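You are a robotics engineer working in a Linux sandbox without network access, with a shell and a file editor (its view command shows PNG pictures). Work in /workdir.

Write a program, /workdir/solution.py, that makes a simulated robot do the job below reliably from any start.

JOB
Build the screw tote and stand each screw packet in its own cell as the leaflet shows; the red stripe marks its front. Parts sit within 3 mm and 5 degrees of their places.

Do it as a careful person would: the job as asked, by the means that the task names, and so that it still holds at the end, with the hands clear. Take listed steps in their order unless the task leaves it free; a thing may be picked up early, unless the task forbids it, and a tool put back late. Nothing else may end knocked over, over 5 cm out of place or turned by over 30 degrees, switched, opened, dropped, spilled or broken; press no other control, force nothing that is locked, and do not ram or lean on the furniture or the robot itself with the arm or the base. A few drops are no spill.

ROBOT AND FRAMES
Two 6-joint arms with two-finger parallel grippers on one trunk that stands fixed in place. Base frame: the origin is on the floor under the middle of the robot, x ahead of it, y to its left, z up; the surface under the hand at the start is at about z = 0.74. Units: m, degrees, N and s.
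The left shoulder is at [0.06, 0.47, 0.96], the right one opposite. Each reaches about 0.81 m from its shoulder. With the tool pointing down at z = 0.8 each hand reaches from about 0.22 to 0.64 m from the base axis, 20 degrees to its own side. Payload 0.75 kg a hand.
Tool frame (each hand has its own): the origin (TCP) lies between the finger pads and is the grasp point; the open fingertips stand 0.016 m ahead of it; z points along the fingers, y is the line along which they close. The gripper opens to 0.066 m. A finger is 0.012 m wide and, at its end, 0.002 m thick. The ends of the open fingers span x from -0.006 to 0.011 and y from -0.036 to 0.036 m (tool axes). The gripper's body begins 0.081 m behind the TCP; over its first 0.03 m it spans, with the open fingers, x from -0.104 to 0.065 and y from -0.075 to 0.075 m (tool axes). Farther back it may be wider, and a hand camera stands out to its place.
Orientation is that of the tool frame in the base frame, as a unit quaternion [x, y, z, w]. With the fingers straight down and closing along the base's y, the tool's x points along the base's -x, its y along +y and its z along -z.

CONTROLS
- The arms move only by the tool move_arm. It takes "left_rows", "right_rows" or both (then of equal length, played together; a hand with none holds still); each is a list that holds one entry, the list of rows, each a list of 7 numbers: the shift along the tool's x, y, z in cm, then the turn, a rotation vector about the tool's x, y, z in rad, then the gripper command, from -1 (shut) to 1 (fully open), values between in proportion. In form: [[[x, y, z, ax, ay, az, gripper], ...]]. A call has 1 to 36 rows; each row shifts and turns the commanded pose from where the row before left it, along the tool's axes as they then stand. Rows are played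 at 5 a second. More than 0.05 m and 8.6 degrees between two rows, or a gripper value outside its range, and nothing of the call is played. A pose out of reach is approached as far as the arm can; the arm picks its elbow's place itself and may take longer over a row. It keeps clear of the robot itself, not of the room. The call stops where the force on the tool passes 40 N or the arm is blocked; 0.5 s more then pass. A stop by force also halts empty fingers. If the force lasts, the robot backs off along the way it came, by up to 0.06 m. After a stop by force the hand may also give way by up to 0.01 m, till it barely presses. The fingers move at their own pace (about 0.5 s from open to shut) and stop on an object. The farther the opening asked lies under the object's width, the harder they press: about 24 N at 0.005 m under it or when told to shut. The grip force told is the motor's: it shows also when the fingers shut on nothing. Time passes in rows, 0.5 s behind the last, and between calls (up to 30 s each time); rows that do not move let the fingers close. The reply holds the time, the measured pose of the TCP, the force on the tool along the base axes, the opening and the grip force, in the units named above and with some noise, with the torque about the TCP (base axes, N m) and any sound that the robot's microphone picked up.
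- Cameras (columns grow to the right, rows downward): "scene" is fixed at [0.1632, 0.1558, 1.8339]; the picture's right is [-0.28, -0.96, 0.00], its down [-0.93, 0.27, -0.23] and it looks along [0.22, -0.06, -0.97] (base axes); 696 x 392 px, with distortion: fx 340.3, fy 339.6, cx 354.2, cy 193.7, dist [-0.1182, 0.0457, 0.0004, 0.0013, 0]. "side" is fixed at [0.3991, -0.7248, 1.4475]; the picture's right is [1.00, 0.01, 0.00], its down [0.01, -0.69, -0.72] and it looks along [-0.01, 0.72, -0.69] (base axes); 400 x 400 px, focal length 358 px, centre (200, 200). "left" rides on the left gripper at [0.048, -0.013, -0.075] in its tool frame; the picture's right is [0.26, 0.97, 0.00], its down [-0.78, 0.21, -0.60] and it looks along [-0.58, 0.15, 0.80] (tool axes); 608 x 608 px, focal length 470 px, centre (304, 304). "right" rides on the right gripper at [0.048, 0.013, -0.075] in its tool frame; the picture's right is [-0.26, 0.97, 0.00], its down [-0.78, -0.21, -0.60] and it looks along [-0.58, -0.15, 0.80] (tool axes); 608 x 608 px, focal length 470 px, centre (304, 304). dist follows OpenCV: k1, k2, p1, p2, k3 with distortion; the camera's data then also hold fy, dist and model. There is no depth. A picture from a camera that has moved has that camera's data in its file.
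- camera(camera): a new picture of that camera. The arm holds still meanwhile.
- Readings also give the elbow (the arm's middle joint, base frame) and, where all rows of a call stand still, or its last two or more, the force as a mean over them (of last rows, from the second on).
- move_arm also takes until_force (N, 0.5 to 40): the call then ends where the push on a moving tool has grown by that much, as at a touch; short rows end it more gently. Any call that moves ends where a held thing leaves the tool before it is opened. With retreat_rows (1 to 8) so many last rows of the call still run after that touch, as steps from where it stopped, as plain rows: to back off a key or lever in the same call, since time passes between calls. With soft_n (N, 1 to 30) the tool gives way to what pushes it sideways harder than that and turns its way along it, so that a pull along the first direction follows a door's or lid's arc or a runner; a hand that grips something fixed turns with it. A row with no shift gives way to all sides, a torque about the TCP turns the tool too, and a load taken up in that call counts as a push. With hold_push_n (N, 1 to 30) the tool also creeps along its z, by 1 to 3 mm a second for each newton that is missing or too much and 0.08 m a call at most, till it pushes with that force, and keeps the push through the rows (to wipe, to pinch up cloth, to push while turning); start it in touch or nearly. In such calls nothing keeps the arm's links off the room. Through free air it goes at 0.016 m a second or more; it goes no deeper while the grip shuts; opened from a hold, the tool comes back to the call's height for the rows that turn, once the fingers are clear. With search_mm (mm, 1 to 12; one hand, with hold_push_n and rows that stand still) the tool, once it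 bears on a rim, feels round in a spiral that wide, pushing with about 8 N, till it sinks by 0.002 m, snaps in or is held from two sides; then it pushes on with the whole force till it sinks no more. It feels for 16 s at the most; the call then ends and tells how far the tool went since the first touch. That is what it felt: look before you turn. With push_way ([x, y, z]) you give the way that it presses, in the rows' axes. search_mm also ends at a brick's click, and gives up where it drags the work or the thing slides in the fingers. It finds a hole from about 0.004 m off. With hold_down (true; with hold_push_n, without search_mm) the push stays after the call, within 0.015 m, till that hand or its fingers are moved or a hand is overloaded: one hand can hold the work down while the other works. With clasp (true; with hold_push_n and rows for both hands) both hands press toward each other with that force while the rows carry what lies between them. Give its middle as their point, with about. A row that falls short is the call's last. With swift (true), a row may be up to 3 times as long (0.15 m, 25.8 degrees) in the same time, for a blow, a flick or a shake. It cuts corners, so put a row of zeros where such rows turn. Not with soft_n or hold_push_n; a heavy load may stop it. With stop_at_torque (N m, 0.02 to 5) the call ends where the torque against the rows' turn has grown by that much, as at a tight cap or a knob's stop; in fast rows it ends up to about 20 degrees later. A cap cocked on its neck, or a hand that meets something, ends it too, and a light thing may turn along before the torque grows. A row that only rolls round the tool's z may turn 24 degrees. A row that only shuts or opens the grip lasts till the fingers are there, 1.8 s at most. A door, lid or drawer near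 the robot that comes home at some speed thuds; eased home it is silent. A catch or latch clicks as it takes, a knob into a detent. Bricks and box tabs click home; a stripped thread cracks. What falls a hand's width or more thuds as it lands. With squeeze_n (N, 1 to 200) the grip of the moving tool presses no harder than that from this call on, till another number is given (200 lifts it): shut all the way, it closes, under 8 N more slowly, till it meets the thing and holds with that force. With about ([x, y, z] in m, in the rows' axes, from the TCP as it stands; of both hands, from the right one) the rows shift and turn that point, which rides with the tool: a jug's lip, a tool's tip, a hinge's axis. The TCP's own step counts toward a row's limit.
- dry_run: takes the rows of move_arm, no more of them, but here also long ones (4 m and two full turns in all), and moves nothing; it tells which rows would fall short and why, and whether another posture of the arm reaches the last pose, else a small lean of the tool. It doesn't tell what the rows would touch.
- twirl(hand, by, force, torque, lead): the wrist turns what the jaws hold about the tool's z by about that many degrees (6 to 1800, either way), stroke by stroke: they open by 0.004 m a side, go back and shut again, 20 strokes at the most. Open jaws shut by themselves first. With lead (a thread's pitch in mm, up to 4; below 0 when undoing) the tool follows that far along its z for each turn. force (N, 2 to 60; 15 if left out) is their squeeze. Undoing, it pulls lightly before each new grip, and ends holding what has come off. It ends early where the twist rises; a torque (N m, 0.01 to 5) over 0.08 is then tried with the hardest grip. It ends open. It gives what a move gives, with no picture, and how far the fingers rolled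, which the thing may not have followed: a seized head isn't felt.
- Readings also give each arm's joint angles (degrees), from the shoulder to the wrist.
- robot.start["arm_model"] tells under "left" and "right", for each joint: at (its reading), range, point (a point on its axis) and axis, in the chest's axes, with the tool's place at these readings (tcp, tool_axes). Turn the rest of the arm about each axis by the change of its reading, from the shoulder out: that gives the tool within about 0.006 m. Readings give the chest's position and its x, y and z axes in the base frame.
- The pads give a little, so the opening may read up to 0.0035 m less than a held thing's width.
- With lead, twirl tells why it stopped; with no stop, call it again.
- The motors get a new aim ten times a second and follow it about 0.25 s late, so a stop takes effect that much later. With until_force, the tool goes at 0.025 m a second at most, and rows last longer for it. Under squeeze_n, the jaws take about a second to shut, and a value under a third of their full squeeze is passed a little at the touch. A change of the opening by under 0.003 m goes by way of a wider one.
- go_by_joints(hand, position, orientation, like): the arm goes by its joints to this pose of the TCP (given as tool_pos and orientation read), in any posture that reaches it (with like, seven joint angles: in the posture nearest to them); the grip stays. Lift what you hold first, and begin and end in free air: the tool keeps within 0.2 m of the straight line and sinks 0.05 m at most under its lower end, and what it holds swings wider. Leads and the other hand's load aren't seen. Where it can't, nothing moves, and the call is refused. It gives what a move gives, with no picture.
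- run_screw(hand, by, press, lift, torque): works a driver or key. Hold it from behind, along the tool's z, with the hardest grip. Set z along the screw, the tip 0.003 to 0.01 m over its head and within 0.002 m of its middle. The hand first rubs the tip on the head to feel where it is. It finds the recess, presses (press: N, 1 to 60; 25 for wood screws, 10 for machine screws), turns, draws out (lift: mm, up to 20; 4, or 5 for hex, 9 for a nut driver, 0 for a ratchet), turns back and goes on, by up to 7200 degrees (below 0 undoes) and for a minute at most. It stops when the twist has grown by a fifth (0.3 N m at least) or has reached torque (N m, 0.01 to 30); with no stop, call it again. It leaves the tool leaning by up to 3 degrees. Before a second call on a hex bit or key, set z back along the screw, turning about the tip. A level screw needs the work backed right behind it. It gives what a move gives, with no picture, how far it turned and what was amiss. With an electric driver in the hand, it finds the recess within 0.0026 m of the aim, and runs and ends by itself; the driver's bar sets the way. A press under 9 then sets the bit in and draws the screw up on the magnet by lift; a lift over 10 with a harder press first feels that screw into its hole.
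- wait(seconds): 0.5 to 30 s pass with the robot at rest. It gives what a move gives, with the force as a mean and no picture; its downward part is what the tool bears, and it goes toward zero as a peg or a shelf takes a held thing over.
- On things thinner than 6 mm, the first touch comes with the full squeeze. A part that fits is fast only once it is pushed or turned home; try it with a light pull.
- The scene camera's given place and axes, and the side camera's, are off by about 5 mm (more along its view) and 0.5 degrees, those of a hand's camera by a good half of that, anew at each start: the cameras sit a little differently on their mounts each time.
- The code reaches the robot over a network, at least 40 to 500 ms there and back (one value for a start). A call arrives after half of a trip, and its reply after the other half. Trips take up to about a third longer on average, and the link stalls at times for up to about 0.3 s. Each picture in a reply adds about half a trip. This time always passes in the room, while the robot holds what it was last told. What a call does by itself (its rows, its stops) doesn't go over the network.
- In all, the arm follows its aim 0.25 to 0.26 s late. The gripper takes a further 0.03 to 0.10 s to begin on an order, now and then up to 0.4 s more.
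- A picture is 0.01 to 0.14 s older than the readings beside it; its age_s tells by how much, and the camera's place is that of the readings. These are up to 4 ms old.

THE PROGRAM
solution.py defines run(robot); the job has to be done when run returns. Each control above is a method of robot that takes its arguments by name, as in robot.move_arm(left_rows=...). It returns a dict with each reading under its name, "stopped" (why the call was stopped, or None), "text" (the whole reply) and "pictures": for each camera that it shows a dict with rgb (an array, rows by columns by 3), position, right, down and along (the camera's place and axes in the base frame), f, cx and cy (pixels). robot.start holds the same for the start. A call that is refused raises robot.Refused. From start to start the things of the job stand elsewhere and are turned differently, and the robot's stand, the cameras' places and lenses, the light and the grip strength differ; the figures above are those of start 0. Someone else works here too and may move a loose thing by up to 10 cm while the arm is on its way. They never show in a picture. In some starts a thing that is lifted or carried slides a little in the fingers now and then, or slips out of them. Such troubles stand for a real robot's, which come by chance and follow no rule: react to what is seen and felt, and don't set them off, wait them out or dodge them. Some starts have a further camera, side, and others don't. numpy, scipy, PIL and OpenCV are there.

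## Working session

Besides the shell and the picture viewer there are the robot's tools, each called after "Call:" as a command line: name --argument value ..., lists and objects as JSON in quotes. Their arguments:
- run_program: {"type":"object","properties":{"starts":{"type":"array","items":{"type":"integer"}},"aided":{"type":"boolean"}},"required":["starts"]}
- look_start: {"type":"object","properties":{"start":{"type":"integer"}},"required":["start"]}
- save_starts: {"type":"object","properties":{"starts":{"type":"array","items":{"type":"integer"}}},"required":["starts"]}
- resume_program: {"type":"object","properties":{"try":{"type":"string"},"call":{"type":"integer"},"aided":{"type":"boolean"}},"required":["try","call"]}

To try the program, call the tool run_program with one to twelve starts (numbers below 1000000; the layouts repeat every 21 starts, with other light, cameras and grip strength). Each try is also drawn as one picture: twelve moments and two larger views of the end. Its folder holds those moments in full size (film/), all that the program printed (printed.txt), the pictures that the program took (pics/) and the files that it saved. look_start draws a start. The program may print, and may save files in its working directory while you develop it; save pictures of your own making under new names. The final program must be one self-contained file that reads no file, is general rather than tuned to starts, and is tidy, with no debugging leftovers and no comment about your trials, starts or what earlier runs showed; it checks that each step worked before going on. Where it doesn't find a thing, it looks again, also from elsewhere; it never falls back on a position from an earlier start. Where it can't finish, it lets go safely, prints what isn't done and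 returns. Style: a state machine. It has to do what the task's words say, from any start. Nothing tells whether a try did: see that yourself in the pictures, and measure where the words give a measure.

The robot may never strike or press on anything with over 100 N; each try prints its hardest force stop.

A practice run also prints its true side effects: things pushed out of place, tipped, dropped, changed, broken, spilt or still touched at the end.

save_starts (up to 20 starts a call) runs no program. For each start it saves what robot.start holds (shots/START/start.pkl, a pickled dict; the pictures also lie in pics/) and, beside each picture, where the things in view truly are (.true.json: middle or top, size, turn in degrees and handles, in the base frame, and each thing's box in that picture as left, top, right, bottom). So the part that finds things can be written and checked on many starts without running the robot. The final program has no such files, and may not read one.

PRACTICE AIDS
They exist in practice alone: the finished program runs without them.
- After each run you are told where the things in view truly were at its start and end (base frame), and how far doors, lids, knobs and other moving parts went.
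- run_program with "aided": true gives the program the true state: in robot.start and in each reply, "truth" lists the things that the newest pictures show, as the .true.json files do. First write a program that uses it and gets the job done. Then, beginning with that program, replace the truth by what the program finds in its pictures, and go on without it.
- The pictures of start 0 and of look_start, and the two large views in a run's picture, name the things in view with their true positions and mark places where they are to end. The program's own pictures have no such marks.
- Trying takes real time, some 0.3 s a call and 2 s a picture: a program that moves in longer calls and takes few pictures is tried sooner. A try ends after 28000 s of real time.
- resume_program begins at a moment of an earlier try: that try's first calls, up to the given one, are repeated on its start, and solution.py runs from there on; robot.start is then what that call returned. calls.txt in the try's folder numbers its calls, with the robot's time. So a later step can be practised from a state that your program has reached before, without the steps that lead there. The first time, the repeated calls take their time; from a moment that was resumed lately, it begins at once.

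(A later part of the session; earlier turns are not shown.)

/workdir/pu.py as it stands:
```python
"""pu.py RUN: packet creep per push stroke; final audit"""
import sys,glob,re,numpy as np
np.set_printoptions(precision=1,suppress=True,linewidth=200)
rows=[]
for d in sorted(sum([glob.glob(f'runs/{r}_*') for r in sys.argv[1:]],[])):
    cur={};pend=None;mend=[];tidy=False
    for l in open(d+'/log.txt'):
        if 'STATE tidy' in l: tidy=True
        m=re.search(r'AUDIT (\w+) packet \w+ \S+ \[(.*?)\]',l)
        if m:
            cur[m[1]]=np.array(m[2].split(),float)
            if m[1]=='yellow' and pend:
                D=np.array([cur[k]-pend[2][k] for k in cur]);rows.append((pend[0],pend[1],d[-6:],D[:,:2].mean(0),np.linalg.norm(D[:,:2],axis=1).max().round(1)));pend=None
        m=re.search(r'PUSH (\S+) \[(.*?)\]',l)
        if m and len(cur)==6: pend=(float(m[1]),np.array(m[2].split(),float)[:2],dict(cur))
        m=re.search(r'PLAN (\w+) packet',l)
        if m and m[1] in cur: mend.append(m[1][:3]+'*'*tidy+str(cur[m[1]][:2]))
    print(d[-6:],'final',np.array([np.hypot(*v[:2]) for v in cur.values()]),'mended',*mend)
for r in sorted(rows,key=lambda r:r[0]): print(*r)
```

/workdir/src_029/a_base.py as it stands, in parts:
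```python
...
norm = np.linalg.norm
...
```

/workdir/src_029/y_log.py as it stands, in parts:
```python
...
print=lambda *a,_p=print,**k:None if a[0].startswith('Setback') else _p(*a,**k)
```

Call:
run_program --starts '[59,200007,200012,200013,200004,200015,200016,200017,200018,200019,200020,200022]'

```text
start 59: the program ran to its end; ended at 1888 s after 1026 calls; force stops 0; side effects: none; picture: runs/029_start59/film.png
truly, at the start (base frame, m): tote floor middle [0.532, 0.029, 0.749], turned -90.0 degrees; grooved corner post middle [0.323, 0.257, 0.778], turned -120.0 degrees; grooved corner post middle [0.347, -0.202, 0.778], turned 70.0 degrees; grooved corner post middle [0.393, -0.147, 0.778], turned -178.0 degrees; grooved corner post middle [0.539, -0.168, 0.778], turned -57.0 degrees; long side board middle [0.387, 0.274, 0.77], turned -86.0 degrees; short end board middle [0.467, 0.28, 0.77], turned -86.0 degrees; notched divider middle [0.547, 0.285, 0.774], turned -86.0 degrees; cap rail middle [0.314, 0.147, 0.748], turned 98.0 degrees; long side board middle [0.427, 0.277, 0.77], turned -86.0 degrees; short end board middle [0.507, 0.283, 0.77], turned -86.0 degrees; notched divider middle [0.587, 0.288, 0.774], turned -86.0 degrees; cap rail middle [0.315, -0.097, 0.748], turned -83.0 degrees; handle board middle [0.627, 0.291, 0.806], turned -86.0 degrees; red screw packet middle [0.542, -0.26, 0.773], turned -48.0 degrees; yellow screw packet middle [0.468, -0.249, 0.773], turned -98.0 degrees
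truly, at the end (base frame, m): tote floor middle [0.519, 0.021, 0.749], turned -88.0 degrees; grooved corner post middle [0.454, 0.127, 0.782], turned 92.0 degrees; grooved corner post middle [0.459, -0.088, 0.782], turned -179.0 degrees; grooved corner post middle [0.577, 0.13, 0.782], turned 2.0 degrees; grooved corner post middle [0.583, -0.084, 0.782], turned -88.0 degrees; long side board middle [0.456, 0.019, 0.78], turned 91.0 degrees; short end board middle [0.515, 0.128, 0.78], turned 2.0 degrees; notched divider middle [0.517, 0.055, 0.774], turned 2.0 degrees; cap rail middle [0.516, 0.13, 0.811], turned -178.0 degrees; long side board middle [0.58, 0.023, 0.78], turned 91.0 degrees; short end board middle [0.521, -0.086, 0.78], turned 1.0 degrees; notched divider middle [0.519, -0.011, 0.774], turned 2.0 degrees; cap rail middle [0.522, -0.086, 0.811], turned 1.0 degrees; handle board middle [0.518, 0.021, 0.816], turned -88.0 degrees; red screw packet middle [0.488, 0.087, 0.791], turned -88.0 degrees; yellow screw packet middle [0.49, 0.02, 0.791], turned 92.0 degrees
The tote is built and filled.

start 200007: the program ran to its end; ended at 2215 s after 1066 calls; force stops 0; side effects: none; picture: runs/029_start200007/film.png
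truly, at the start (base frame, m): tote floor middle [0.593, 0.099, 0.749], turned -90.0 degrees; grooved corner post middle [0.713, 0.279, 0.778], turned -13.0 degrees; grooved corner post middle [0.368, 0.326, 0.778], turned 57.0 degrees; grooved corner post middle [0.542, 0.285, 0.778], turned -36.0 degrees; grooved corner post middle [0.454, 0.26, 0.778], turned 174.0 degrees; long side board middle [0.42, 0.408, 0.77], turned -96.0 degrees; short end board middle [0.5, 0.399, 0.77], turned -96.0 degrees; notched divider middle [0.579, 0.391, 0.774], turned -96.0 degrees; cap rail middle [0.363, 0.187, 0.748], turned -70.0 degrees; long side board middle [0.46, 0.404, 0.77], turned -96.0 degrees; short end board middle [0.539, 0.395, 0.77], turned -96.0 degrees; notched divider middle [0.619, 0.386, 0.774], turned -96.0 degrees; cap rail middle [0.399, -0.042, 0.748], turned -88.0 degrees; handle board middle [0.659, 0.382, 0.806], turned -96.0 degrees; red screw packet middle [0.414, -0.186, 0.773], turned 173.0 degrees; yellow screw packet middle [0.502, -0.168, 0.773], turned 12.0 degrees
truly, at the end (base frame, m): tote floor middle [0.566, 0.021, 0.749], turned -92.0 degrees; grooved corner post middle [0.623, -0.089, 0.782], turned -93.0 degrees; grooved corner post middle [0.499, -0.083, 0.782], turned 178.0 degrees; grooved corner post middle [0.632, 0.126, 0.782], turned -2.0 degrees; grooved corner post middle [0.508, 0.131, 0.782], turned 88.0 degrees; long side board middle [0.628, 0.018, 0.78], turned -93.0 degrees; short end board middle [0.57, 0.128, 0.78], turned -2.0 degrees; notched divider middle [0.567, 0.054, 0.774], turned -2.0 degrees; cap rail middle [0.571, 0.129, 0.811], turned 178.0 degrees; long side board middle [0.503, 0.023, 0.78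], turned -93.0 degrees; short end board middle [0.561, -0.086, 0.78], turned -2.0 degrees; notched divider middle [0.564, -0.012, 0.774], turned 177.0 degrees; cap rail middle [0.562, -0.086, 0.811], turned 178.0 degrees; handle board middle [0.566, 0.021, 0.816], turned -93.0 degrees; red screw packet middle [0.539, 0.089, 0.791], turned 88.0 degrees; yellow screw packet middle [0.538, 0.023, 0.791], turned 88.0 degrees
The tote is built and filled.

start 200012: the program ran to its end; ended at 1751 s after 977 calls; force stops 1, the hardest at 40 N; side effects: none; picture: runs/029_start200012/film.png
truly, at the start (base frame, m): tote floor middle [0.549, 0.006, 0.749], turned -91.0 degrees; grooved corner post middle [0.519, 0.185, 0.778], turned 45.0 degrees; grooved corner post middle [0.387, 0.137, 0.778], turned 86.0 degrees; grooved corner post middle [0.338, -0.265, 0.778], turned 62.0 degrees; grooved corner post middle [0.462, -0.268, 0.778], turned 44.0 degrees; long side board middle [0.367, 0.346, 0.77], turned -105.0 degrees; short end board middle [0.444, 0.326, 0.77], turned -105.0 degrees; notched divider middle [0.522, 0.306, 0.774], turned -105.0 degrees; cap rail middle [0.311, 0.105, 0.748], turned -90.0 degrees; long side board middle [0.406, 0.336, 0.77], turned -105.0 degrees; short end board middle [0.483, 0.316, 0.77], turned -105.0 degrees; notched divider middle [0.561, 0.296, 0.774], turned -105.0 degrees; cap rail middle [0.34, -0.083, 0.748], turned -97.0 degrees; handle board middle [0.599, 0.286, 0.806], turned -105.0 degrees; red screw packet middle [0.565, -0.302, 0.773], turned 7.0 degrees; yellow screw packet middle [0.407, -0.352, 0.773], turned 86.0 degrees
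truly, at the end (base frame, m): tote floor middle [0.518, 0.01, 0.749], turned -93.0 degrees; grooved corner post middle [0.461, 0.12, 0.782], turned 87.0 degrees; grooved corner post middle [0.585, 0.114, 0.782], turned -3.0 degrees; grooved corner post middle [0.45, -0.094, 0.782], turned 177.0 degrees; grooved corner post middle [0.574, -0.1, 0.782], turned -93.0 degrees; long side board middle [0.579, 0.008, 0.78], turned -93.0 degrees; short end board middle [0.523, 0.118, 0.78], turned -3.0 degrees; notched divider middle [0.519, 0.043, 0.774], turned -3.0 degrees; cap rail middle [0.522, 0.118, 0.811], turned 177.0 degrees; long side board middle [0.455, 0.014, 0.78], turned -93.0 degrees; short end board middle [0.512, -0.097, 0.78], turned 177.0 degrees; notched divider middle [0.516, -0.023, 0.774], turned -3.0 degrees; cap rail middle [0.512, -0.098, 0.811], turned -3.0 degrees; handle board middle [0.517, 0.01, 0.816], turned -93.0 degrees; red screw packet middle [0.492, 0.079, 0.791], turned -93.0 degrees; yellow screw packet middle [0.488, 0.012, 0.791], turned 87.0 degrees
The tote is built and filled.

start 200013: the program ran to its end; ended at 1890 s after 1002 calls; force stops 0; side effects: none; picture: runs/029_start200013/film.png
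truly, at the start (base frame, m): tote floor middle [0.549, 0.023, 0.749], turned -88.0 degrees; grooved corner post middle [0.498, 0.232, 0.778], turned 147.0 degrees; grooved corner post middle [0.354, 0.144, 0.778], turned 145.0 degrees; grooved corner post middle [0.675, -0.165, 0.778], turned -136.0 degrees; grooved corner post middle [0.394, 0.226, 0.778], turned -11.0 degrees; long side board middle [0.369, 0.356, 0.77], turned -90.0 degrees; short end board middle [0.449, 0.356, 0.77], turned -90.0 degrees; notched divider middle [0.529, 0.356, 0.774], turned -90.0 degrees; cap rail middle [0.306, 0.128, 0.748], turned 93.0 degrees; long side board middle [0.409, 0.356, 0.77], turned -90.0 degrees; short end board middle [0.489, 0.356, 0.77], turned -90.0 degrees; notched divider middle [0.569, 0.356, 0.774], turned -90.0 degrees; cap rail middle [0.375, -0.188, 0.748], turned 2.0 degrees; handle board middle [0.609, 0.356, 0.806], turned -90.0 degrees; red screw packet middle [0.485, -0.274, 0.773], turned 81.0 degrees; yellow screw packet middle [0.568, -0.194, 0.773], turned 125.0 degrees
truly, at the end (base frame, m): tote floor middle [0.522, 0.016, 0.749], turned -92.0 degrees; grooved corner post middle [0.587, 0.121, 0.782], turned -2.0 degrees; grooved corner post middle [0.457, -0.09, 0.782], turned 178.0 degrees; grooved corner post middle [0.581, -0.093, 0.782], turned -92.0 degrees; grooved corner post middle [0.463, 0.125, 0.782], turned 88.0 degrees; long side board middle [0.46, 0.016, 0.78], turned -92.0 degrees; short end board middle [0.525, 0.123, 0.78], turned -2.0 degrees; notched divider middle [0.523, 0.049, 0.774], turned -2.0 degrees; cap rail middle [0.525, 0.123, 0.811], turned -2.0 degrees; long side board middle [0.584, 0.013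, 0.78], turned -92.0 degrees; short end board middle [0.519, -0.091, 0.78], turned 178.0 degrees; notched divider middle [0.521, -0.017, 0.774], turned -2.0 degrees; cap rail middle [0.52, -0.092, 0.811], turned 178.0 degrees; handle board middle [0.522, 0.015, 0.816], turned -92.0 degrees; red screw packet middle [0.496, 0.083, 0.791], turned 89.0 degrees; yellow screw packet middle [0.494, 0.016, 0.791], turned 88.0 degrees
The tote is built and filled.

start 200004: the program ran to its end; ended at 1894 s after 897 calls; force stops 0; side effects: none; picture: runs/029_start200004/film.png
truly, at the start (base frame, m): tote floor middle [0.514, 0.067, 0.749], turned -91.0 degrees; grooved corner post middle [0.297, 0.346, 0.778], turned -127.0 degrees; grooved corner post middle [0.374, -0.128, 0.778], turned -45.0 degrees; grooved corner post middle [0.506, -0.138, 0.778], turned -160.0 degrees; grooved corner post middle [0.446, -0.192, 0.778], turned -165.0 degrees; long side board middle [0.378, 0.306, 0.77], turned -62.0 degrees; short end board middle [0.449, 0.343, 0.77], turned -62.0 degrees; notched divider middle [0.519, 0.381, 0.774], turned -62.0 degrees; cap rail middle [0.264, 0.212, 0.748], turned -92.0 degrees; long side board middle [0.413, 0.324, 0.77], turned -62.0 degrees; short end board middle [0.484, 0.362, 0.77], turned -62.0 degrees; notched divider middle [0.555, 0.399, 0.774], turned -62.0 degrees; cap rail middle [0.28, -0.015, 0.748], turned -99.0 degrees; handle board middle [0.59, 0.418, 0.806], turned -62.0 degrees; red screw packet middle [0.603, -0.125, 0.773], turned -74.0 degrees; yellow screw packet middle [0.409, -0.382, 0.773], turned 177.0 degrees
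truly, at the end (base frame, m): tote floor middle [0.469, 0.021, 0.749], turned -88.0 degrees; grooved corner post middle [0.404, 0.125, 0.782], turned 92.0 degrees; grooved corner post middle [0.41, -0.088, 0.782], turned -178.0 degrees; grooved corner post middle [0.534, -0.084, 0.782], turned -88.0 degrees; long side board middle [0.407, 0.019, 0.78], turned 92.0 degrees; short end board middle [0.465, 0.128, 0.78], turned 2.0 degrees; notched divider middle [0.467, 0.054, 0.774], turned 2.0 degrees; cap rail middle [0.466, 0.128, 0.811], turned -178.0 degrees; long side board middle [0.531, 0.023, 0.78], turned -88.0 degrees; short end board middle [0.472, -0.087, 0.78], turned -178.0 degrees; notched divider middle [0.47, -0.012, 0.774], turned 2.0 degrees; cap rail middle [0.472, -0.087, 0.811], turned 2.0 degrees; handle board middle [0.468, 0.021, 0.816], turned 92.0 degrees; red screw packet middle [0.438, 0.087, 0.791], turned -88.0 degrees; yellow screw packet middle [0.441, 0.02, 0.791], turned -88.0 degrees; green screw packet middle [0.442, -0.046, 0.791], turned -88.0 degrees
The tote is built and filled.

start 200015: the program ran to its end; ended at 1965 s after 1059 calls; force stops 0; side effects: none; picture: runs/029_start200015/film.png
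truly, at the start (base frame, m): tote floor middle [0.471, 0.242, 0.749], turned -89.0 degrees; grooved corner post middle [0.462, 0.055, 0.778], turned 127.0 degrees; grooved corner post middle [0.28, 0.221, 0.778], turned 36.0 degrees; grooved corner post middle [0.348, 0.201, 0.784], turned -89.0 degrees; grooved corner post middle [0.602, 0.132, 0.778], turned 169.0 degrees; long side board middle [0.34, 0.506, 0.77], turned -74.0 degrees; short end board middle [0.417, 0.527, 0.77], turned -74.0 degrees; notched divider middle [0.494, 0.549, 0.774], turned -74.0 degrees; cap rail middle [0.259, 0.329, 0.748], turned -87.0 degrees; long side board middle [0.378, 0.517, 0.77], turned -74.0 degrees; short end board middle [0.455, 0.538, 0.77], turned -74.0 degrees; notched divider middle [0.532, 0.56, 0.774], turned -74.0 degrees; cap rail middle [0.353, 0.039, 0.748], turned 164.0 degrees; handle board middle [0.571, 0.571, 0.806], turned -74.0 degrees; red screw packet middle [0.457, -0.045, 0.773], turned 6.0 degrees; yellow screw packet middle [0.555, -0.006, 0.773], turned 5.0 degrees
truly, at the end (base frame, m): tote floor middle [0.466, 0.038, 0.749], turned -91.0 degrees; grooved corner post middle [0.402, -0.068, 0.782], turned 179.0 degrees; grooved corner post middle [0.529, 0.145, 0.782], turned -1.0 degrees; long side board middle [0.403, 0.04, 0.78], turned -91.0 degrees; short end board middle [0.466, 0.146, 0.78], turned -1.0 degrees; notched divider middle [0.465, 0.071, 0.774], turned 0.0 degrees; cap rail middle [0.467, 0.146, 0.811], turned -1.0 degrees; long side board middle [0.527, 0.038, 0.78], turned -91.0 degrees; short end board middle [0.463, -0.069, 0.78], turned 179.0 degrees; notched divider middle [0.465, 0.005, 0.774], turned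 -1.0 degrees; cap rail middle [0.464, -0.069, 0.811], turned 179.0 degrees; handle board middle [0.465, 0.038, 0.816], turned -91.0 degrees; red screw packet middle [0.439, 0.104, 0.791], turned -90.0 degrees; yellow screw packet middle [0.438, 0.039, 0.791], turned 89.0 degrees; green screw packet middle [0.437, -0.027, 0.791], turned -91.0 degrees; blue screw packet middle [0.495, 0.104, 0.791], turned 89.0 degrees
The tote is built and filled.

start 200016: the program ran to its end; ended at 1867 s after 1012 calls; force stops 0; side effects: none; picture: runs/029_start200016/film.png
truly, at the start (base frame, m): tote floor middle [0.44, 0.013, 0.749], turned -92.0 degrees; grooved corner post middle [0.37, 0.188, 0.778], turned 155.0 degrees; grooved corner post middle [0.315, -0.155, 0.778], turned 54.0 degrees; grooved corner post middle [0.561, -0.06, 0.778], turned -36.0 degrees; grooved corner post middle [0.478, -0.268, 0.778], turned 11.0 degrees; long side board middle [0.316, 0.32, 0.77], turned -87.0 degrees; short end board middle [0.396, 0.323, 0.77], turned -87.0 degrees; notched divider middle [0.476, 0.327, 0.774], turned -87.0 degrees; cap rail middle [0.238, 0.223, 0.748], turned -93.0 degrees; long side board middle [0.356, 0.322, 0.77], turned -87.0 degrees; short end board middle [0.436, 0.325, 0.77], turned -87.0 degrees; notched divider middle [0.516, 0.329, 0.774], turned -87.0 degrees; cap rail middle [0.217, -0.145, 0.748], turned -89.0 degrees; handle board middle [0.556, 0.331, 0.806], turned -87.0 degrees; red screw packet middle [0.307, -0.448, 0.773], turned -154.0 degrees; yellow screw packet middle [0.414, -0.401, 0.773], turned -83.0 degrees
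truly, at the end (base frame, m): tote floor middle [0.42, 0.004, 0.749], turned -91.0 degrees; grooved corner post middle [0.361, 0.113, 0.782], turned 89.0 degrees; grooved corner post middle [0.48, -0.104, 0.782], turned -91.0 degrees; grooved corner post middle [0.356, -0.101, 0.782], turned 179.0 degrees; grooved corner post middle [0.484, 0.11, 0.782], turned -1.0 degrees; long side board middle [0.358, 0.005, 0.78], turned -91.0 degrees; short end board middle [0.422, 0.111, 0.78], turned -1.0 degrees; notched divider middle [0.42, 0.037, 0.774], turned -1.0 degrees; cap rail middle [0.423, 0.112, 0.811], turned 179.0 degrees; long side board middle [0.482, 0.002, 0.78], turned -91.0 degrees; short end board middle [0.417, -0.103, 0.78], turned 179.0 degrees; notched divider middle [0.419, -0.029, 0.774], turned -1.0 degrees; cap rail middle [0.418, -0.103, 0.811], turned 179.0 degrees; handle board middle [0.42, 0.004, 0.816], turned -91.0 degrees; red screw packet middle [0.393, 0.073, 0.791], turned 87.0 degrees; yellow screw packet middle [0.392, 0.006, 0.791], turned 88.0 degrees
The tote is built and filled.

start 200017: the program ran to its end; ended at 1734 s after 933 calls; force stops 0; side effects: none; picture: runs/029_start200017/film.png
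truly, at the start (base frame, m): tote floor middle [0.533, 0.004, 0.749], turned -94.0 degrees; grooved corner post middle [0.669, -0.098, 0.778], turned 45.0 degrees; grooved corner post middle [0.383, 0.192, 0.778], turned 41.0 degrees; grooved corner post middle [0.353, 0.092, 0.778], turned 47.0 degrees; grooved corner post middle [0.582, -0.205, 0.778], turned 173.0 degrees; long side board middle [0.394, 0.354, 0.77], turned -106.0 degrees; short end board middle [0.471, 0.331, 0.77], turned -106.0 degrees; notched divider middle [0.548, 0.309, 0.774], turned -106.0 degrees; cap rail middle [0.314, 0.39, 0.748], turned 74.0 degrees; long side board middle [0.433, 0.342, 0.77], turned -106.0 degrees; short end board middle [0.51, 0.32, 0.77], turned -106.0 degrees; notched divider middle [0.586, 0.298, 0.774], turned -106.0 degrees; cap rail middle [0.471, -0.364, 0.748], turned 176.0 degrees; handle board middle [0.625, 0.286, 0.806], turned -106.0 degrees; red screw packet middle [0.332, -0.122, 0.773], turned 126.0 degrees; yellow screw packet middle [0.587, -0.295, 0.773], turned 23.0 degrees
truly, at the end (base frame, m): tote floor middle [0.516, 0.009, 0.749], turned -90.0 degrees; grooved corner post middle [0.577, -0.098, 0.782], turned -90.0 degrees; grooved corner post middle [0.454, 0.117, 0.782], turned 90.0 degrees; grooved corner post middle [0.578, 0.116, 0.782], turned 0.0 degrees; grooved corner post middle [0.453, -0.098, 0.782], turned 180.0 degrees; long side board middle [0.578, 0.01, 0.78], turned -90.0 degrees; short end board middle [0.515, 0.117, 0.78], turned 0.0 degrees; notched divider middle [0.515, 0.042, 0.774], turned 0.0 degrees; cap rail middle [0.516, 0.117, 0.811], turned 180.0 degrees; long side board middle [0.453, 0.01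, 0.78], turned 90.0 degrees; short end board middle [0.515, -0.098, 0.78], turned 180.0 degrees; notched divider middle [0.515, -0.024, 0.774], turned 180.0 degrees; cap rail middle [0.516, -0.099, 0.811], turned 180.0 degrees; handle board middle [0.515, 0.009, 0.816], turned 90.0 degrees; red screw packet middle [0.488, 0.077, 0.791], turned 90.0 degrees; yellow screw packet middle [0.487, 0.009, 0.791], turned -90.0 degrees
The tote is built and filled.

start 200018: the program ran to its end; ended at 1767 s after 957 calls; force stops 0; side effects: none; picture: runs/029_start200018/film.png
truly, at the start (base frame, m): tote floor middle [0.478, -0.006, 0.749], turned -91.0 degrees; grooved corner post middle [0.347, 0.123, 0.784], turned -94.0 degrees; grooved corner post middle [0.552, 0.172, 0.778], turned -105.0 degrees; grooved corner post middle [0.267, 0.103, 0.778], turned 4.0 degrees; grooved corner post middle [0.592, -0.183, 0.778], turned -69.0 degrees; long side board middle [0.347, 0.294, 0.77], turned -79.0 degrees; short end board middle [0.425, 0.309, 0.77], turned -79.0 degrees; notched divider middle [0.504, 0.323, 0.774], turned -79.0 degrees; cap rail middle [0.228, 0.084, 0.748], turned -89.0 degrees; long side board middle [0.386, 0.301, 0.77], turned -79.0 degrees; short end board middle [0.465, 0.316, 0.77], turned -79.0 degrees; notched divider middle [0.543, 0.331, 0.774], turned -79.0 degrees; cap rail middle [0.23, -0.094, 0.748], turned 99.0 degrees; handle board middle [0.583, 0.338, 0.806], turned -79.0 degrees; red screw packet middle [0.297, -0.38, 0.773], turned -172.0 degrees; yellow screw packet middle [0.48, -0.475, 0.773], turned 141.0 degrees
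truly, at the end (base frame, m): tote floor middle [0.459, 0.012, 0.749], turned -92.0 degrees; grooved corner post middle [0.526, 0.116, 0.782], turned -2.0 degrees; grooved corner post middle [0.402, 0.121, 0.782], turned 88.0 degrees; grooved corner post middle [0.392, -0.093, 0.782], turned 178.0 degrees; long side board middle [0.396, 0.013, 0.78], turned -93.0 degrees; short end board middle [0.463, 0.119, 0.78], turned -2.0 degrees; notched divider middle [0.46, 0.044, 0.774], turned -2.0 degrees; cap rail middle [0.464, 0.119, 0.811], turned -2.0 degrees; long side board middle [0.52, 0.008, 0.78], turned -93.0 degrees; short end board middle [0.453, -0.096, 0.78], turned 177.0 degrees; notched divider middle [0.457, -0.022, 0.775], turned -3.0 degrees; cap rail middle [0.454, -0.096, 0.811], turned 178.0 degrees; handle board middle [0.459, 0.011, 0.816], turned -93.0 degrees; red screw packet middle [0.433, 0.078, 0.791], turned -92.0 degrees; yellow screw packet middle [0.431, 0.013, 0.791], turned -93.0 degrees; green screw packet middle [0.429, -0.054, 0.791], turned 88.0 degrees
The tote is built and filled.

start 200019: the program ran to its end; ended at 2052 s after 1093 calls; force stops 0; side effects: none; picture: runs/029_start200019/film.png
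truly, at the start (base frame, m): tote floor middle [0.552, 0.106, 0.749], turned 89.0 degrees; grooved corner post middle [0.344, 0.022, 0.778], turned -71.0 degrees; grooved corner post middle [0.52, 0.285, 0.778], turned 64.0 degrees; grooved corner post middle [0.486, -0.151, 0.778], turned 11.0 degrees; grooved corner post middle [0.358, -0.096, 0.778], turned 6.0 degrees; long side board middle [0.398, 0.426, 0.77], turned -102.0 degrees; short end board middle [0.476, 0.409, 0.77], turned -102.0 degrees; notched divider middle [0.554, 0.392, 0.774], turned -102.0 degrees; cap rail middle [0.323, 0.137, 0.748], turned 94.0 degrees; long side board middle [0.437, 0.418, 0.77], turned -102.0 degrees; short end board middle [0.515, 0.401, 0.77], turned -102.0 degrees; notched divider middle [0.593, 0.384, 0.774], turned -102.0 degrees; cap rail middle [0.54, -0.241, 0.748], turned -79.0 degrees; handle board middle [0.632, 0.375, 0.806], turned -102.0 degrees; red screw packet middle [0.45, -0.227, 0.773], turned 179.0 degrees; yellow screw packet middle [0.681, -0.382, 0.773], turned 61.0 degrees
truly, at the end (base frame, m): tote floor middle [0.522, 0.019, 0.749], turned 90.0 degrees; grooved corner post middle [0.459, 0.126, 0.782], turned 90.0 degrees; grooved corner post middle [0.583, 0.127, 0.782], turned 0.0 degrees; grooved corner post middle [0.584, -0.088, 0.782], turned -90.0 degrees; grooved corner post middle [0.46, -0.089, 0.782], turned -180.0 degrees; long side board middle [0.583, 0.019, 0.78], turned 91.0 degrees; short end board middle [0.52, 0.127, 0.78], turned -179.0 degrees; notched divider middle [0.521, 0.052, 0.774], turned -179.0 degrees; cap rail middle [0.521, 0.127, 0.811], turned -179.0 degrees; long side board middle [0.459, 0.018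, 0.78], turned 90.0 degrees; short end board middle [0.522, -0.088, 0.78], turned -179.0 degrees; notched divider middle [0.522, -0.014, 0.774], turned -180.0 degrees; cap rail middle [0.523, -0.088, 0.811], turned -180.0 degrees; handle board middle [0.522, 0.019, 0.816], turned 91.0 degrees; red screw packet middle [0.551, -0.046, 0.791], turned -89.0 degrees; yellow screw packet middle [0.551, 0.019, 0.791], turned 90.0 degrees
The tote is built and filled.

start 200020: the program ran to its end; ended at 1794 s after 965 calls; force stops 0; side effects: none; picture: runs/029_start200020/film.png
truly, at the start (base frame, m): tote floor middle [0.498, 0.04, 0.749], turned -91.0 degrees; grooved corner post middle [0.293, 0.201, 0.778], turned 33.0 degrees; grooved corner post middle [0.381, -0.209, 0.778], turned 16.0 degrees; grooved corner post middle [0.344, -0.028, 0.784], turned -84.0 degrees; grooved corner post middle [0.291, 0.138, 0.778], turned -154.0 degrees; long side board middle [0.363, 0.353, 0.77], turned -105.0 degrees; short end board middle [0.44, 0.332, 0.77], turned -105.0 degrees; notched divider middle [0.518, 0.311, 0.774], turned -105.0 degrees; cap rail middle [0.241, 0.05, 0.748], turned 87.0 degrees; long side board middle [0.402, 0.342, 0.77], turned -105.0 degrees; short end board middle [0.479, 0.321, 0.77], turned -105.0 degrees; notched divider middle [0.556, 0.301, 0.774], turned -105.0 degrees; cap rail middle [0.283, -0.045, 0.748], turned -90.0 degrees; handle board middle [0.595, 0.29, 0.806], turned -105.0 degrees; red screw packet middle [0.306, -0.369, 0.773], turned 97.0 degrees; yellow screw packet middle [0.48, -0.412, 0.773], turned -31.0 degrees
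truly, at the end (base frame, m): tote floor middle [0.459, 0.032, 0.749], turned -89.0 degrees; grooved corner post middle [0.395, 0.138, 0.782], turned 92.0 degrees; grooved corner post middle [0.399, -0.076, 0.782], turned -179.0 degrees; grooved corner post middle [0.523, -0.074, 0.782], turned -89.0 degrees; grooved corner post middle [0.519, 0.141, 0.782], turned 2.0 degrees; long side board middle [0.521, 0.034, 0.78], turned -89.0 degrees; short end board middle [0.457, 0.139, 0.78], turned 1.0 degrees; notched divider middle [0.458, 0.065, 0.774], turned 1.0 degrees; cap rail middle [0.457, 0.139, 0.811], turned 1.0 degrees; long side board middle [0.397, 0.031, 0.78], turned -89.0 degrees; short end board middle [0.461, -0.075, 0.78], turned -179.0 degrees; notched divider middle [0.46, -0.001, 0.774], turned 1.0 degrees; cap rail middle [0.462, -0.076, 0.811], turned -179.0 degrees; handle board middle [0.46, 0.032, 0.816], turned -89.0 degrees; red screw packet middle [0.429, 0.098, 0.791], turned -89.0 degrees; yellow screw packet middle [0.431, 0.032, 0.791], turned 91.0 degrees
The tote is built and filled.

start 200022: the program ran to its end; ended at 1952 s after 1002 calls; force stops 0; side effects: none; picture: runs/029_start200022/film.png
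truly, at the start (base frame, m): tote floor middle [0.583, 0.104, 0.749], turned -92.0 degrees; grooved corner post middle [0.315, 0.345, 0.778], turned 115.0 degrees; grooved corner post middle [0.323, -0.191, 0.778], turned -139.0 degrees; grooved corner post middle [0.468, -0.076, 0.778], turned -171.0 degrees; grooved corner post middle [0.454, 0.029, 0.778], turned -45.0 degrees; long side board middle [0.408, 0.386, 0.77], turned -82.0 degrees; short end board middle [0.487, 0.396, 0.77], turned -82.0 degrees; notched divider middle [0.567, 0.407, 0.774], turned -82.0 degrees; cap rail middle [0.321, 0.168, 0.748], turned -117.0 degrees; long side board middle [0.448, 0.391, 0.77], turned -82.0 degrees; short end board middle [0.527, 0.402, 0.77], turned -82.0 degrees; notched divider middle [0.606, 0.412, 0.774], turned -82.0 degrees; cap rail middle [0.464, 0.19, 0.748], turned -89.0 degrees; handle board middle [0.646, 0.418, 0.806], turned -82.0 degrees; red screw packet middle [0.373, -0.31, 0.773], turned 107.0 degrees; yellow screw packet middle [0.384, -0.21, 0.773], turned -116.0 degrees
truly, at the end (base frame, m): tote floor middle [0.521, 0.013, 0.749], turned -91.0 degrees; grooved corner post middle [0.461, 0.122, 0.782], turned 89.0 degrees; grooved corner post middle [0.456, -0.092, 0.782], turned 179.0 degrees; grooved corner post middle [0.58, -0.095, 0.782], turned -91.0 degrees; grooved corner post middle [0.585, 0.119, 0.782], turned -1.0 degrees; long side board middle [0.458, 0.016, 0.78], turned -91.0 degrees; short end board middle [0.523, 0.121, 0.78], turned -1.0 degrees; notched divider middle [0.521, 0.046, 0.774], turned -1.0 degrees; cap rail middle [0.523, 0.121, 0.811], turned -1.0 degrees; long side board middle [0.582, 0.013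, 0.78], turned -91.0 degrees; short end board middle [0.518, -0.094, 0.78], turned 179.0 degrees; notched divider middle [0.52, -0.02, 0.774], turned 179.0 degrees; cap rail middle [0.518, -0.094, 0.811], turned -1.0 degrees; handle board middle [0.52, 0.013, 0.816], turned -91.0 degrees; red screw packet middle [0.494, 0.079, 0.791], turned -90.0 degrees; yellow screw packet middle [0.492, 0.015, 0.791], turned 89.0 degrees
The tote is built and filled.
```

```bash
cd /workdir && export OMP_NUM_THREADS=1 OPENBLAS_NUM_THREADS=1 && python3 st.py 029 4 && python3 pu.py 029 | cut -c1-220; for k in post rail short long div handle; do python3 ins.py $k 029 | tail -1 | cut -c1-200; done
```

```text
59: <252 post has slid too far in fingers> lonL15/95#6@425 raiL0/116#6@617 <855 fingers do not get around blue packet> [1027 1888] END real 2589
200004: posR15/94#6@214 divL0/84#6@318 [898 1894] END real 2424
200007: posL30/48#6@249 raiL0/102#6@584 <666 right arm stopped: stopped in row 7 (right hand): held thing> <694 right arm stopped: stopped in row 8 (right hand): held thing> <874 right arm stopped: stopped in row 29 (right hand): held thin> [1067 2215] END real 2893
200012: raiR15/79#8@560 raiL0/117#6@605 greR0/79#5@757 <872 right arm stopped: stopped in row 7 (right hand): force on t> [978 1751] END real 2448
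200013: <21 left camera does not find floor of tote> <340 left arm stopped: stopped in row 26 (left hand): held thing > redR30/112#5@736 bluL15/47#5@855 redL0/95#5@902 [1003 1890] END real 2601
200015: raiL15/101#8@655 yelL45/37#5@717 purR0/104#5@814 redL15/56#5@965 [1060 1965] END real 2720
200016: <95 not found: rail> ! <219 fingers do not get around floor> posL0/102#5@251 raiR15/121#6@636 raiL0/127#8@674 <796 blue packet has moved> <808 blue packet not where it was seen> purR0/79#5@939 [1013 1867] END real 2547
200017: lonL15/117#9@424 <558 rail has moved> greR15/47#7@825 [934 1734] END real 2485
200018: raiL0/127#14@575 oraR0/83#5@657 greR0/77#7@819 [958 1767] END real 2509
200019: <128 green packet has moved> <179 fingers do not get around floor> shoL0/101#6@429 shoL30/89#8@506 raiL0/131#6@636 <678 orange packet has moved> <690 orange packet not where it was seen> oraR15/42#6@720 <874 left arm stopped: stopped in row 7 (left hand): held thing l> bluR0/125#6@936 [1094 2052] END real 2820
200020: raiL15/45#8@600 redR15/122#6@841 [966 1794] END real 2447
200022: <151 purple packet has moved> <563 left arm stopped: stopped in row 9 (left hand): held thing l> raiL30/91#7@616 redR30/88#7@777 [1003 1952] END real 2624
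packet {0: 4, 1: 71, 2: 1} rate 1.00
packet {0: 4, 1: 71, 2: 1} rate 1.00
packet {0: 4, 1: 71, 2: 1} rate 1.00
packet {0: 4, 1: 71, 2: 1} rate 1.00
packet {0: 4, 1: 71, 2: 1} rate 1.00
packet {0: 4, 1: 71, 2: 1} rate 1.00Traceback (most recent call last):
  File "/workdir/pu.py", line 15, in <module>
    if m and len(cur)==6: pend=(float(m[1]),np.array(m[2].split(),float)[:2],dict(cur))
                                ~~~~~^^^^^^
ValueError: could not convert string to float: 'floor'
```

View /workdir/runs/029_start200019/film.png

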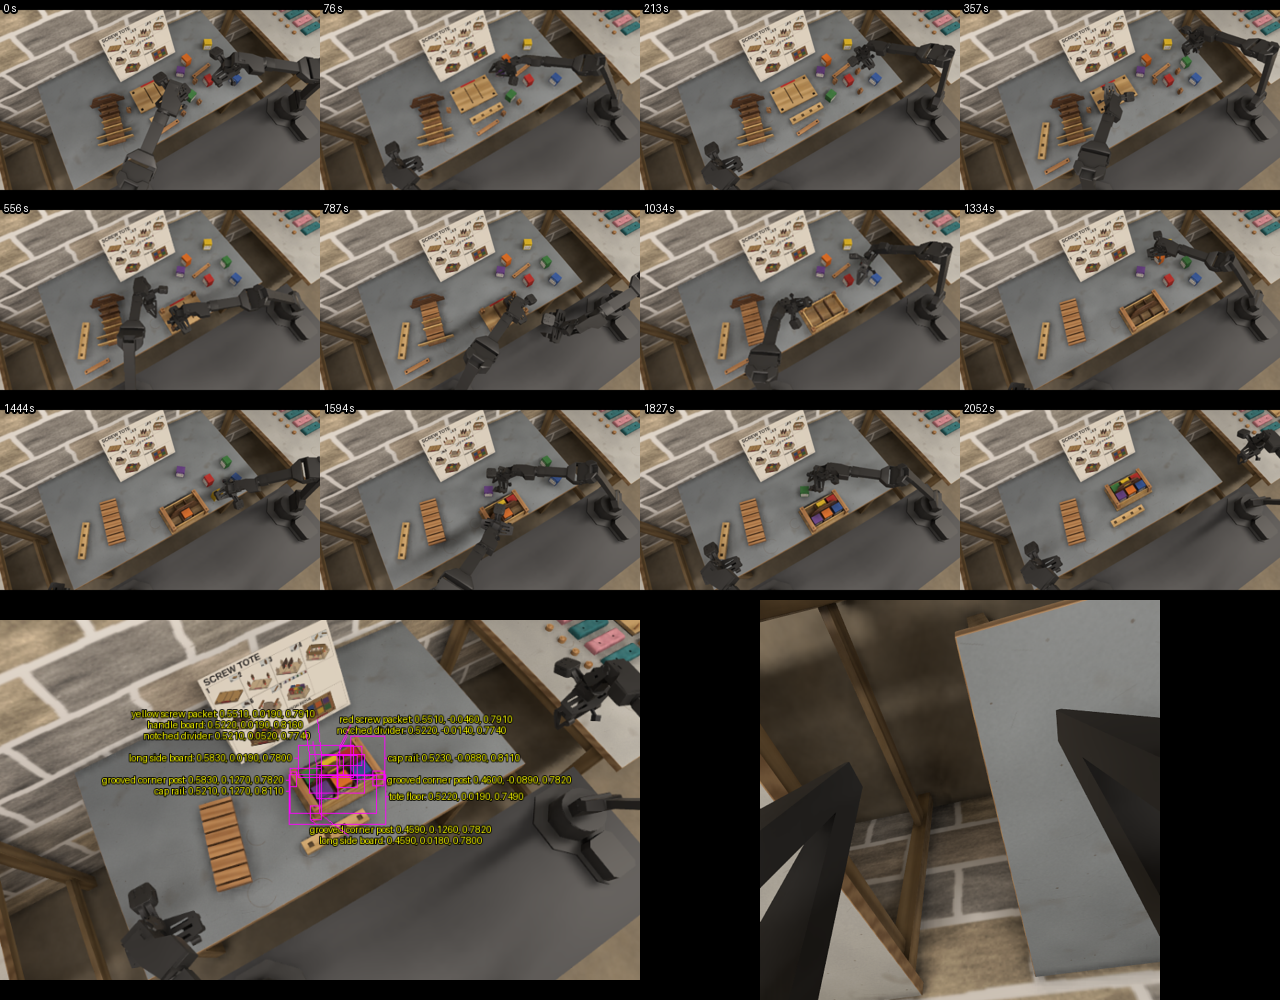

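```bash
cd /workdir && export OMP_NUM_THREADS=1 && ls runs/029_start59 | grep -vE "snap$|jpg$"; cat pu.py; cat ins.py; head -c 600 runs/029_start59/printed.txt
```

```text
calls.txt
film
film.png
log.txt
moves.pkl
pics
printed.txt
solution.py
"""pu.py RUN: packet creep per push stroke; final audit"""
import sys,glob,re,numpy as np
np.set_printoptions(precision=1,suppress=True,linewidth=200)
rows=[]
for d in sorted(sum([glob.glob(f'runs/{r}_*') for r in sys.argv[1:]],[])):
    cur={};pend=None;mend=[];tidy=False
    for l in open(d+'/log.txt'):
        if 'STATE tidy' in l: tidy=True
        m=re.search(r'AUDIT (\w+) packet \w+ \S+ \[(.*?)\]',l)
        if m:
            cur[m[1]]=np.array(m[2].split(),float)
            if m[1]=='yellow' and pend:
                D=np.array([cur[k]-pend[2][k] for k in cur]);rows.append((pend[0],pend[1],d[-6:],D[:,:2].mean(0),np.linalg.norm(D[:,:2],axis=1).max().round(1)));pend=None
        m=re.search(r'PUSH (\S+) \[(.*?)\]',l)
        if m and len(cur)==6: pend=(float(m[1]),np.array(m[2].split(),float)[:2],dict(cur))
        m=re.search(r'PLAN (\w+) packet',l)
        if m and m[1] in cur: mend.append(m[1][:3]+'*'*tidy+str(cur[m[1]][:2]))
    print(d[-6:],'final',np.array([np.hypot(*v[:2]) for v in cur.values()]),'mended',*mend)
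for r in sorted(rows,key=lambda r:r[0]): print(*r)
"""ins.py RUN.. : success of enter() per kind"""
import sys,glob,re,collections,numpy as np
np.set_printoptions(precision=1,suppress=True,linewidth=200)
EN={'post':13.7,'divider':10,'short wall':44.3,'long wall':44.3,'rail':19,'handle':44,'packet':62}
H={'post':11,'divider':58,'short wall':55.5,'long wall':100.5,'rail':74,'handle':103,'packet':26}
S=collections.defaultdict(list);show=sys.argv[1]
for d in sorted(sum([glob.glob(f'runs/{r}_*') for r in sys.argv[2:]],[])):
    high=False;k=None
    for l in open(d+'/log.txt'):
        if 'PLAN' in l: plan=re.search(r'(left|right) .*lean \d+ (\d+) at (\[.*?\])',l).groups()
        if 'STATE insert' in l: k=re.search('insert (.*) real',l)[1];k='packet' if 'packet' in k else k;S[k].append([]);high=False
        m=re.search(r'ERR .* (True|False) \[(.*?)\]',l)
        if m:
            e=np.array(m[2].split(),float)
            if e[2]>EN[k]+4: high=True
            elif high:
                high=False;ok=e[2]+abs(np.radians(e[4]))*H[k]<EN[k]-3;S[k][-1].append(ok)
                if k==show and not ok: print(d[5:8],d[-4:],l.split()[0][1:],plan[0][0],plan[1],re.sub(r'[. ]+',' ',plan[2]),e)
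for k,v in S.items(): print(k,dict(sorted(collections.Counter(len(x) for x in v).items())),'rate %.2f'%np.mean(sum(v,[])))
The tote is built and filled.
```

```bash
cd /workdir && export OMP_NUM_THREADS=1 && sed -i "s/pend=(float(m\[1\]),/pend=(0,/; /^for r in sorted(rows/d" pu.py && python3 pu.py 029 | cut -c1-200; python3 ins.py rail 029 | cut -c1-150
cat > tr.py <<'EOF'
"""truth rows copied from the reply: floor x y yaw | rails | packets"""
import numpy as np,sys
np.set_printoptions(precision=1,suppress=True)
for l in sys.stdin:
    n,*v=l.split();v=np.array(v,float);f=v[:2];a,b=v[2:4],v[4:6];u=(a-b)/np.linalg.norm(a-b);w=np.array([u[1],-u[0]]);o=[]
    f=(f+(a+b)/2)/2
    for p in v[6:].reshape(-1,2):
        x,y=(p-f)@u,(p-f)@w;o.append(np.hypot(x-66.5*round(x/66.5),abs(y)-28))
    print(n,np.array(o))
EOF
python3 tr.py <<'EOF'
59 519 21 516 130 522 -86 488 87 490 20
07 566 21 571 129 562 -86 539 89 538 23
12 518 10 522 118 512 -98 492 79 488 12
13 522 16 525 123 520 -92 496 83 494 16
04 469 21 466 128 472 -87 438 87 441 20 442 -46
15 466 38 467 146 464 -69 439 104 438 39 437 -27 495 104
16 420 4 423 112 418 -103 393 73 392 6
17 516 9 516 117 516 -99 488 77 487 9
18 459 12 464 119 454 -96 433 78 431 13 429 -54
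19 522 19 521 127 523 -88 551 -46 551 19
20 459 32 457 139 462 -76 429 98 431 32
22 521 13 523 121 518 -94 494 79 492 15
EOF
```

```text
200004 final [0.5 1.4 0.4 0.7 0.3 0.3] mended
200007 final [1.  0.5 0.7 0.4 1.3 0.3] mended
200012 final [0.4 1.2 1.2 1.6 0.7 0.2] mended
200013 final [1.  0.4 0.2 0.3 0.5 0.6] mended red[ 3.3 -1.4]
200015 final [1.  1.1 1.4 1.3 1.1 0.8] mended
200016 final [0.7 1.5 1.1 0.8 0.5 0.9] mended
200017 final [0.6 0.  1.3 0.4 0.3 0.9] mended
200018 final [0.5 0.6 1.1 2.1 0.7 0.8] mended
200019 final [1.4 0.9 1.2 0.7 1.8 1.5] mended
200020 final [0.6 0.1 0.3 0.7 0.9 0.7] mended red[-2.1 -2.3]
200022 final [0.8 1.6 1.1 1.2 0.6 1.1] mended
tart59 final [0.4 0.4 0.6 0.4 1.  0.6] mended blu[-0.7  2.1]
029 0007 598 l 0 [20 0 8 ] [-0.3 -1.4 17.8 -1.   1.1 -0.1]
029 0012 573 r 15 [-20 0 8 ] [ 0.2  2.5 18.8  0.8 -0.1 -0.1]
029 0012 581 r 15 [-20 0 8 ] [ 1.2  2.7 19.2  0.8 -0.1  0.1]
029 0012 619 l 0 [20 0 8 ] [-0.1 -0.6 15.9 -0.2 -2.  -0.8]
029 0015 671 l 15 [-20 0 8 ] [-1.2  1.9 15.4 -0.5  3.5 -0. ]
029 0015 680 l 15 [-20 0 8 ] [-0.2  0.  15.1 -0.4  3.8 -0.3]
029 0016 649 r 15 [-20 0 8 ] [-1.   0.4 16.4  1.2  2.1 -0.7]
029 0016 688 l 0 [20 0 8 ] [-1.2 -0.4 15.6 -0.5  1.7  0.2]
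029 0016 698 l 0 [20 0 8 ] [-1.2 -1.6 15.7 -0.6  1.9  0.1]
029 0018 588 l 0 [20 0 8 ] [-0.7 -1.8 16.6 -0.7 -1.3 -0.1]
029 0018 598 l 0 [20 0 8 ] [ 0.8 -1.5 16.  -0.7 -2.1  0.1]
029 0018 608 l 0 [20 0 8 ] [-1.1  0.3 14.2 -0.3  4.2 -0.4]
029 0018 616 l 0 [20 0 8 ] [ 0.7 -1.5 15.9 -0.4  2.1 -0.1]
029 0018 625 l 0 [20 0 8 ] [-0.3 -1.3 16.4 -0.7  1.7 -0.1]
029 0019 650 l 0 [-20 0 8 ] [ 0.6 -0.5 13.9  0.4 -4.8 -0.3]
029 0020 614 l 15 [20 0 8 ] [-1.  -1.  15.  -0.5  3.1  0.8]
029 0020 622 l 15 [20 0 8 ] [ 2.7 -3.7 18.8 -0.8 -0.6  0.3]
029 0022 627 l 30 [-20 0 8 ] [-0.5  1.3 19.  -0.6  0.4  0.1]
029 0022 638 l 30 [-20 0 8 ] [-0.   0.1 18.8 -0.6  0.4 -0. ]
029 rt59 632 l 0 [20 0 8 ] [ 2.3 -0.2 18.7 -0.5 -0.2 -0.3]
post {0: 1, 1: 45, 2: 3} rate 0.94
divider {0: 1, 1: 23, 2: 1} rate 0.96
long wall {1: 22, 2: 1, 3: 1} rate 0.93
short wall {1: 22, 2: 1, 3: 1} rate 0.89
handle {1: 12} rate 1.00
rail {0: 1, 1: 13, 2: 5, 3: 5, 6: 1} rate 0.55
packet {0: 4, 1: 71, 2: 1} rate 1.00
59 [1.2 1.2]
07 [2.1 0.6]
12 [1.4 1.7]
13 [0.2 0.5]
04 [1.3 0.  1. ]
15 [1.2 0.4 0.9 0.5]
16 [1.8 1.1]
17 [1.5 1. ]
18 [1.9 0.1 1.2]
19 [1.1 1.1]
20 [0.8 0.9]
22 [1.4 1.3]
```

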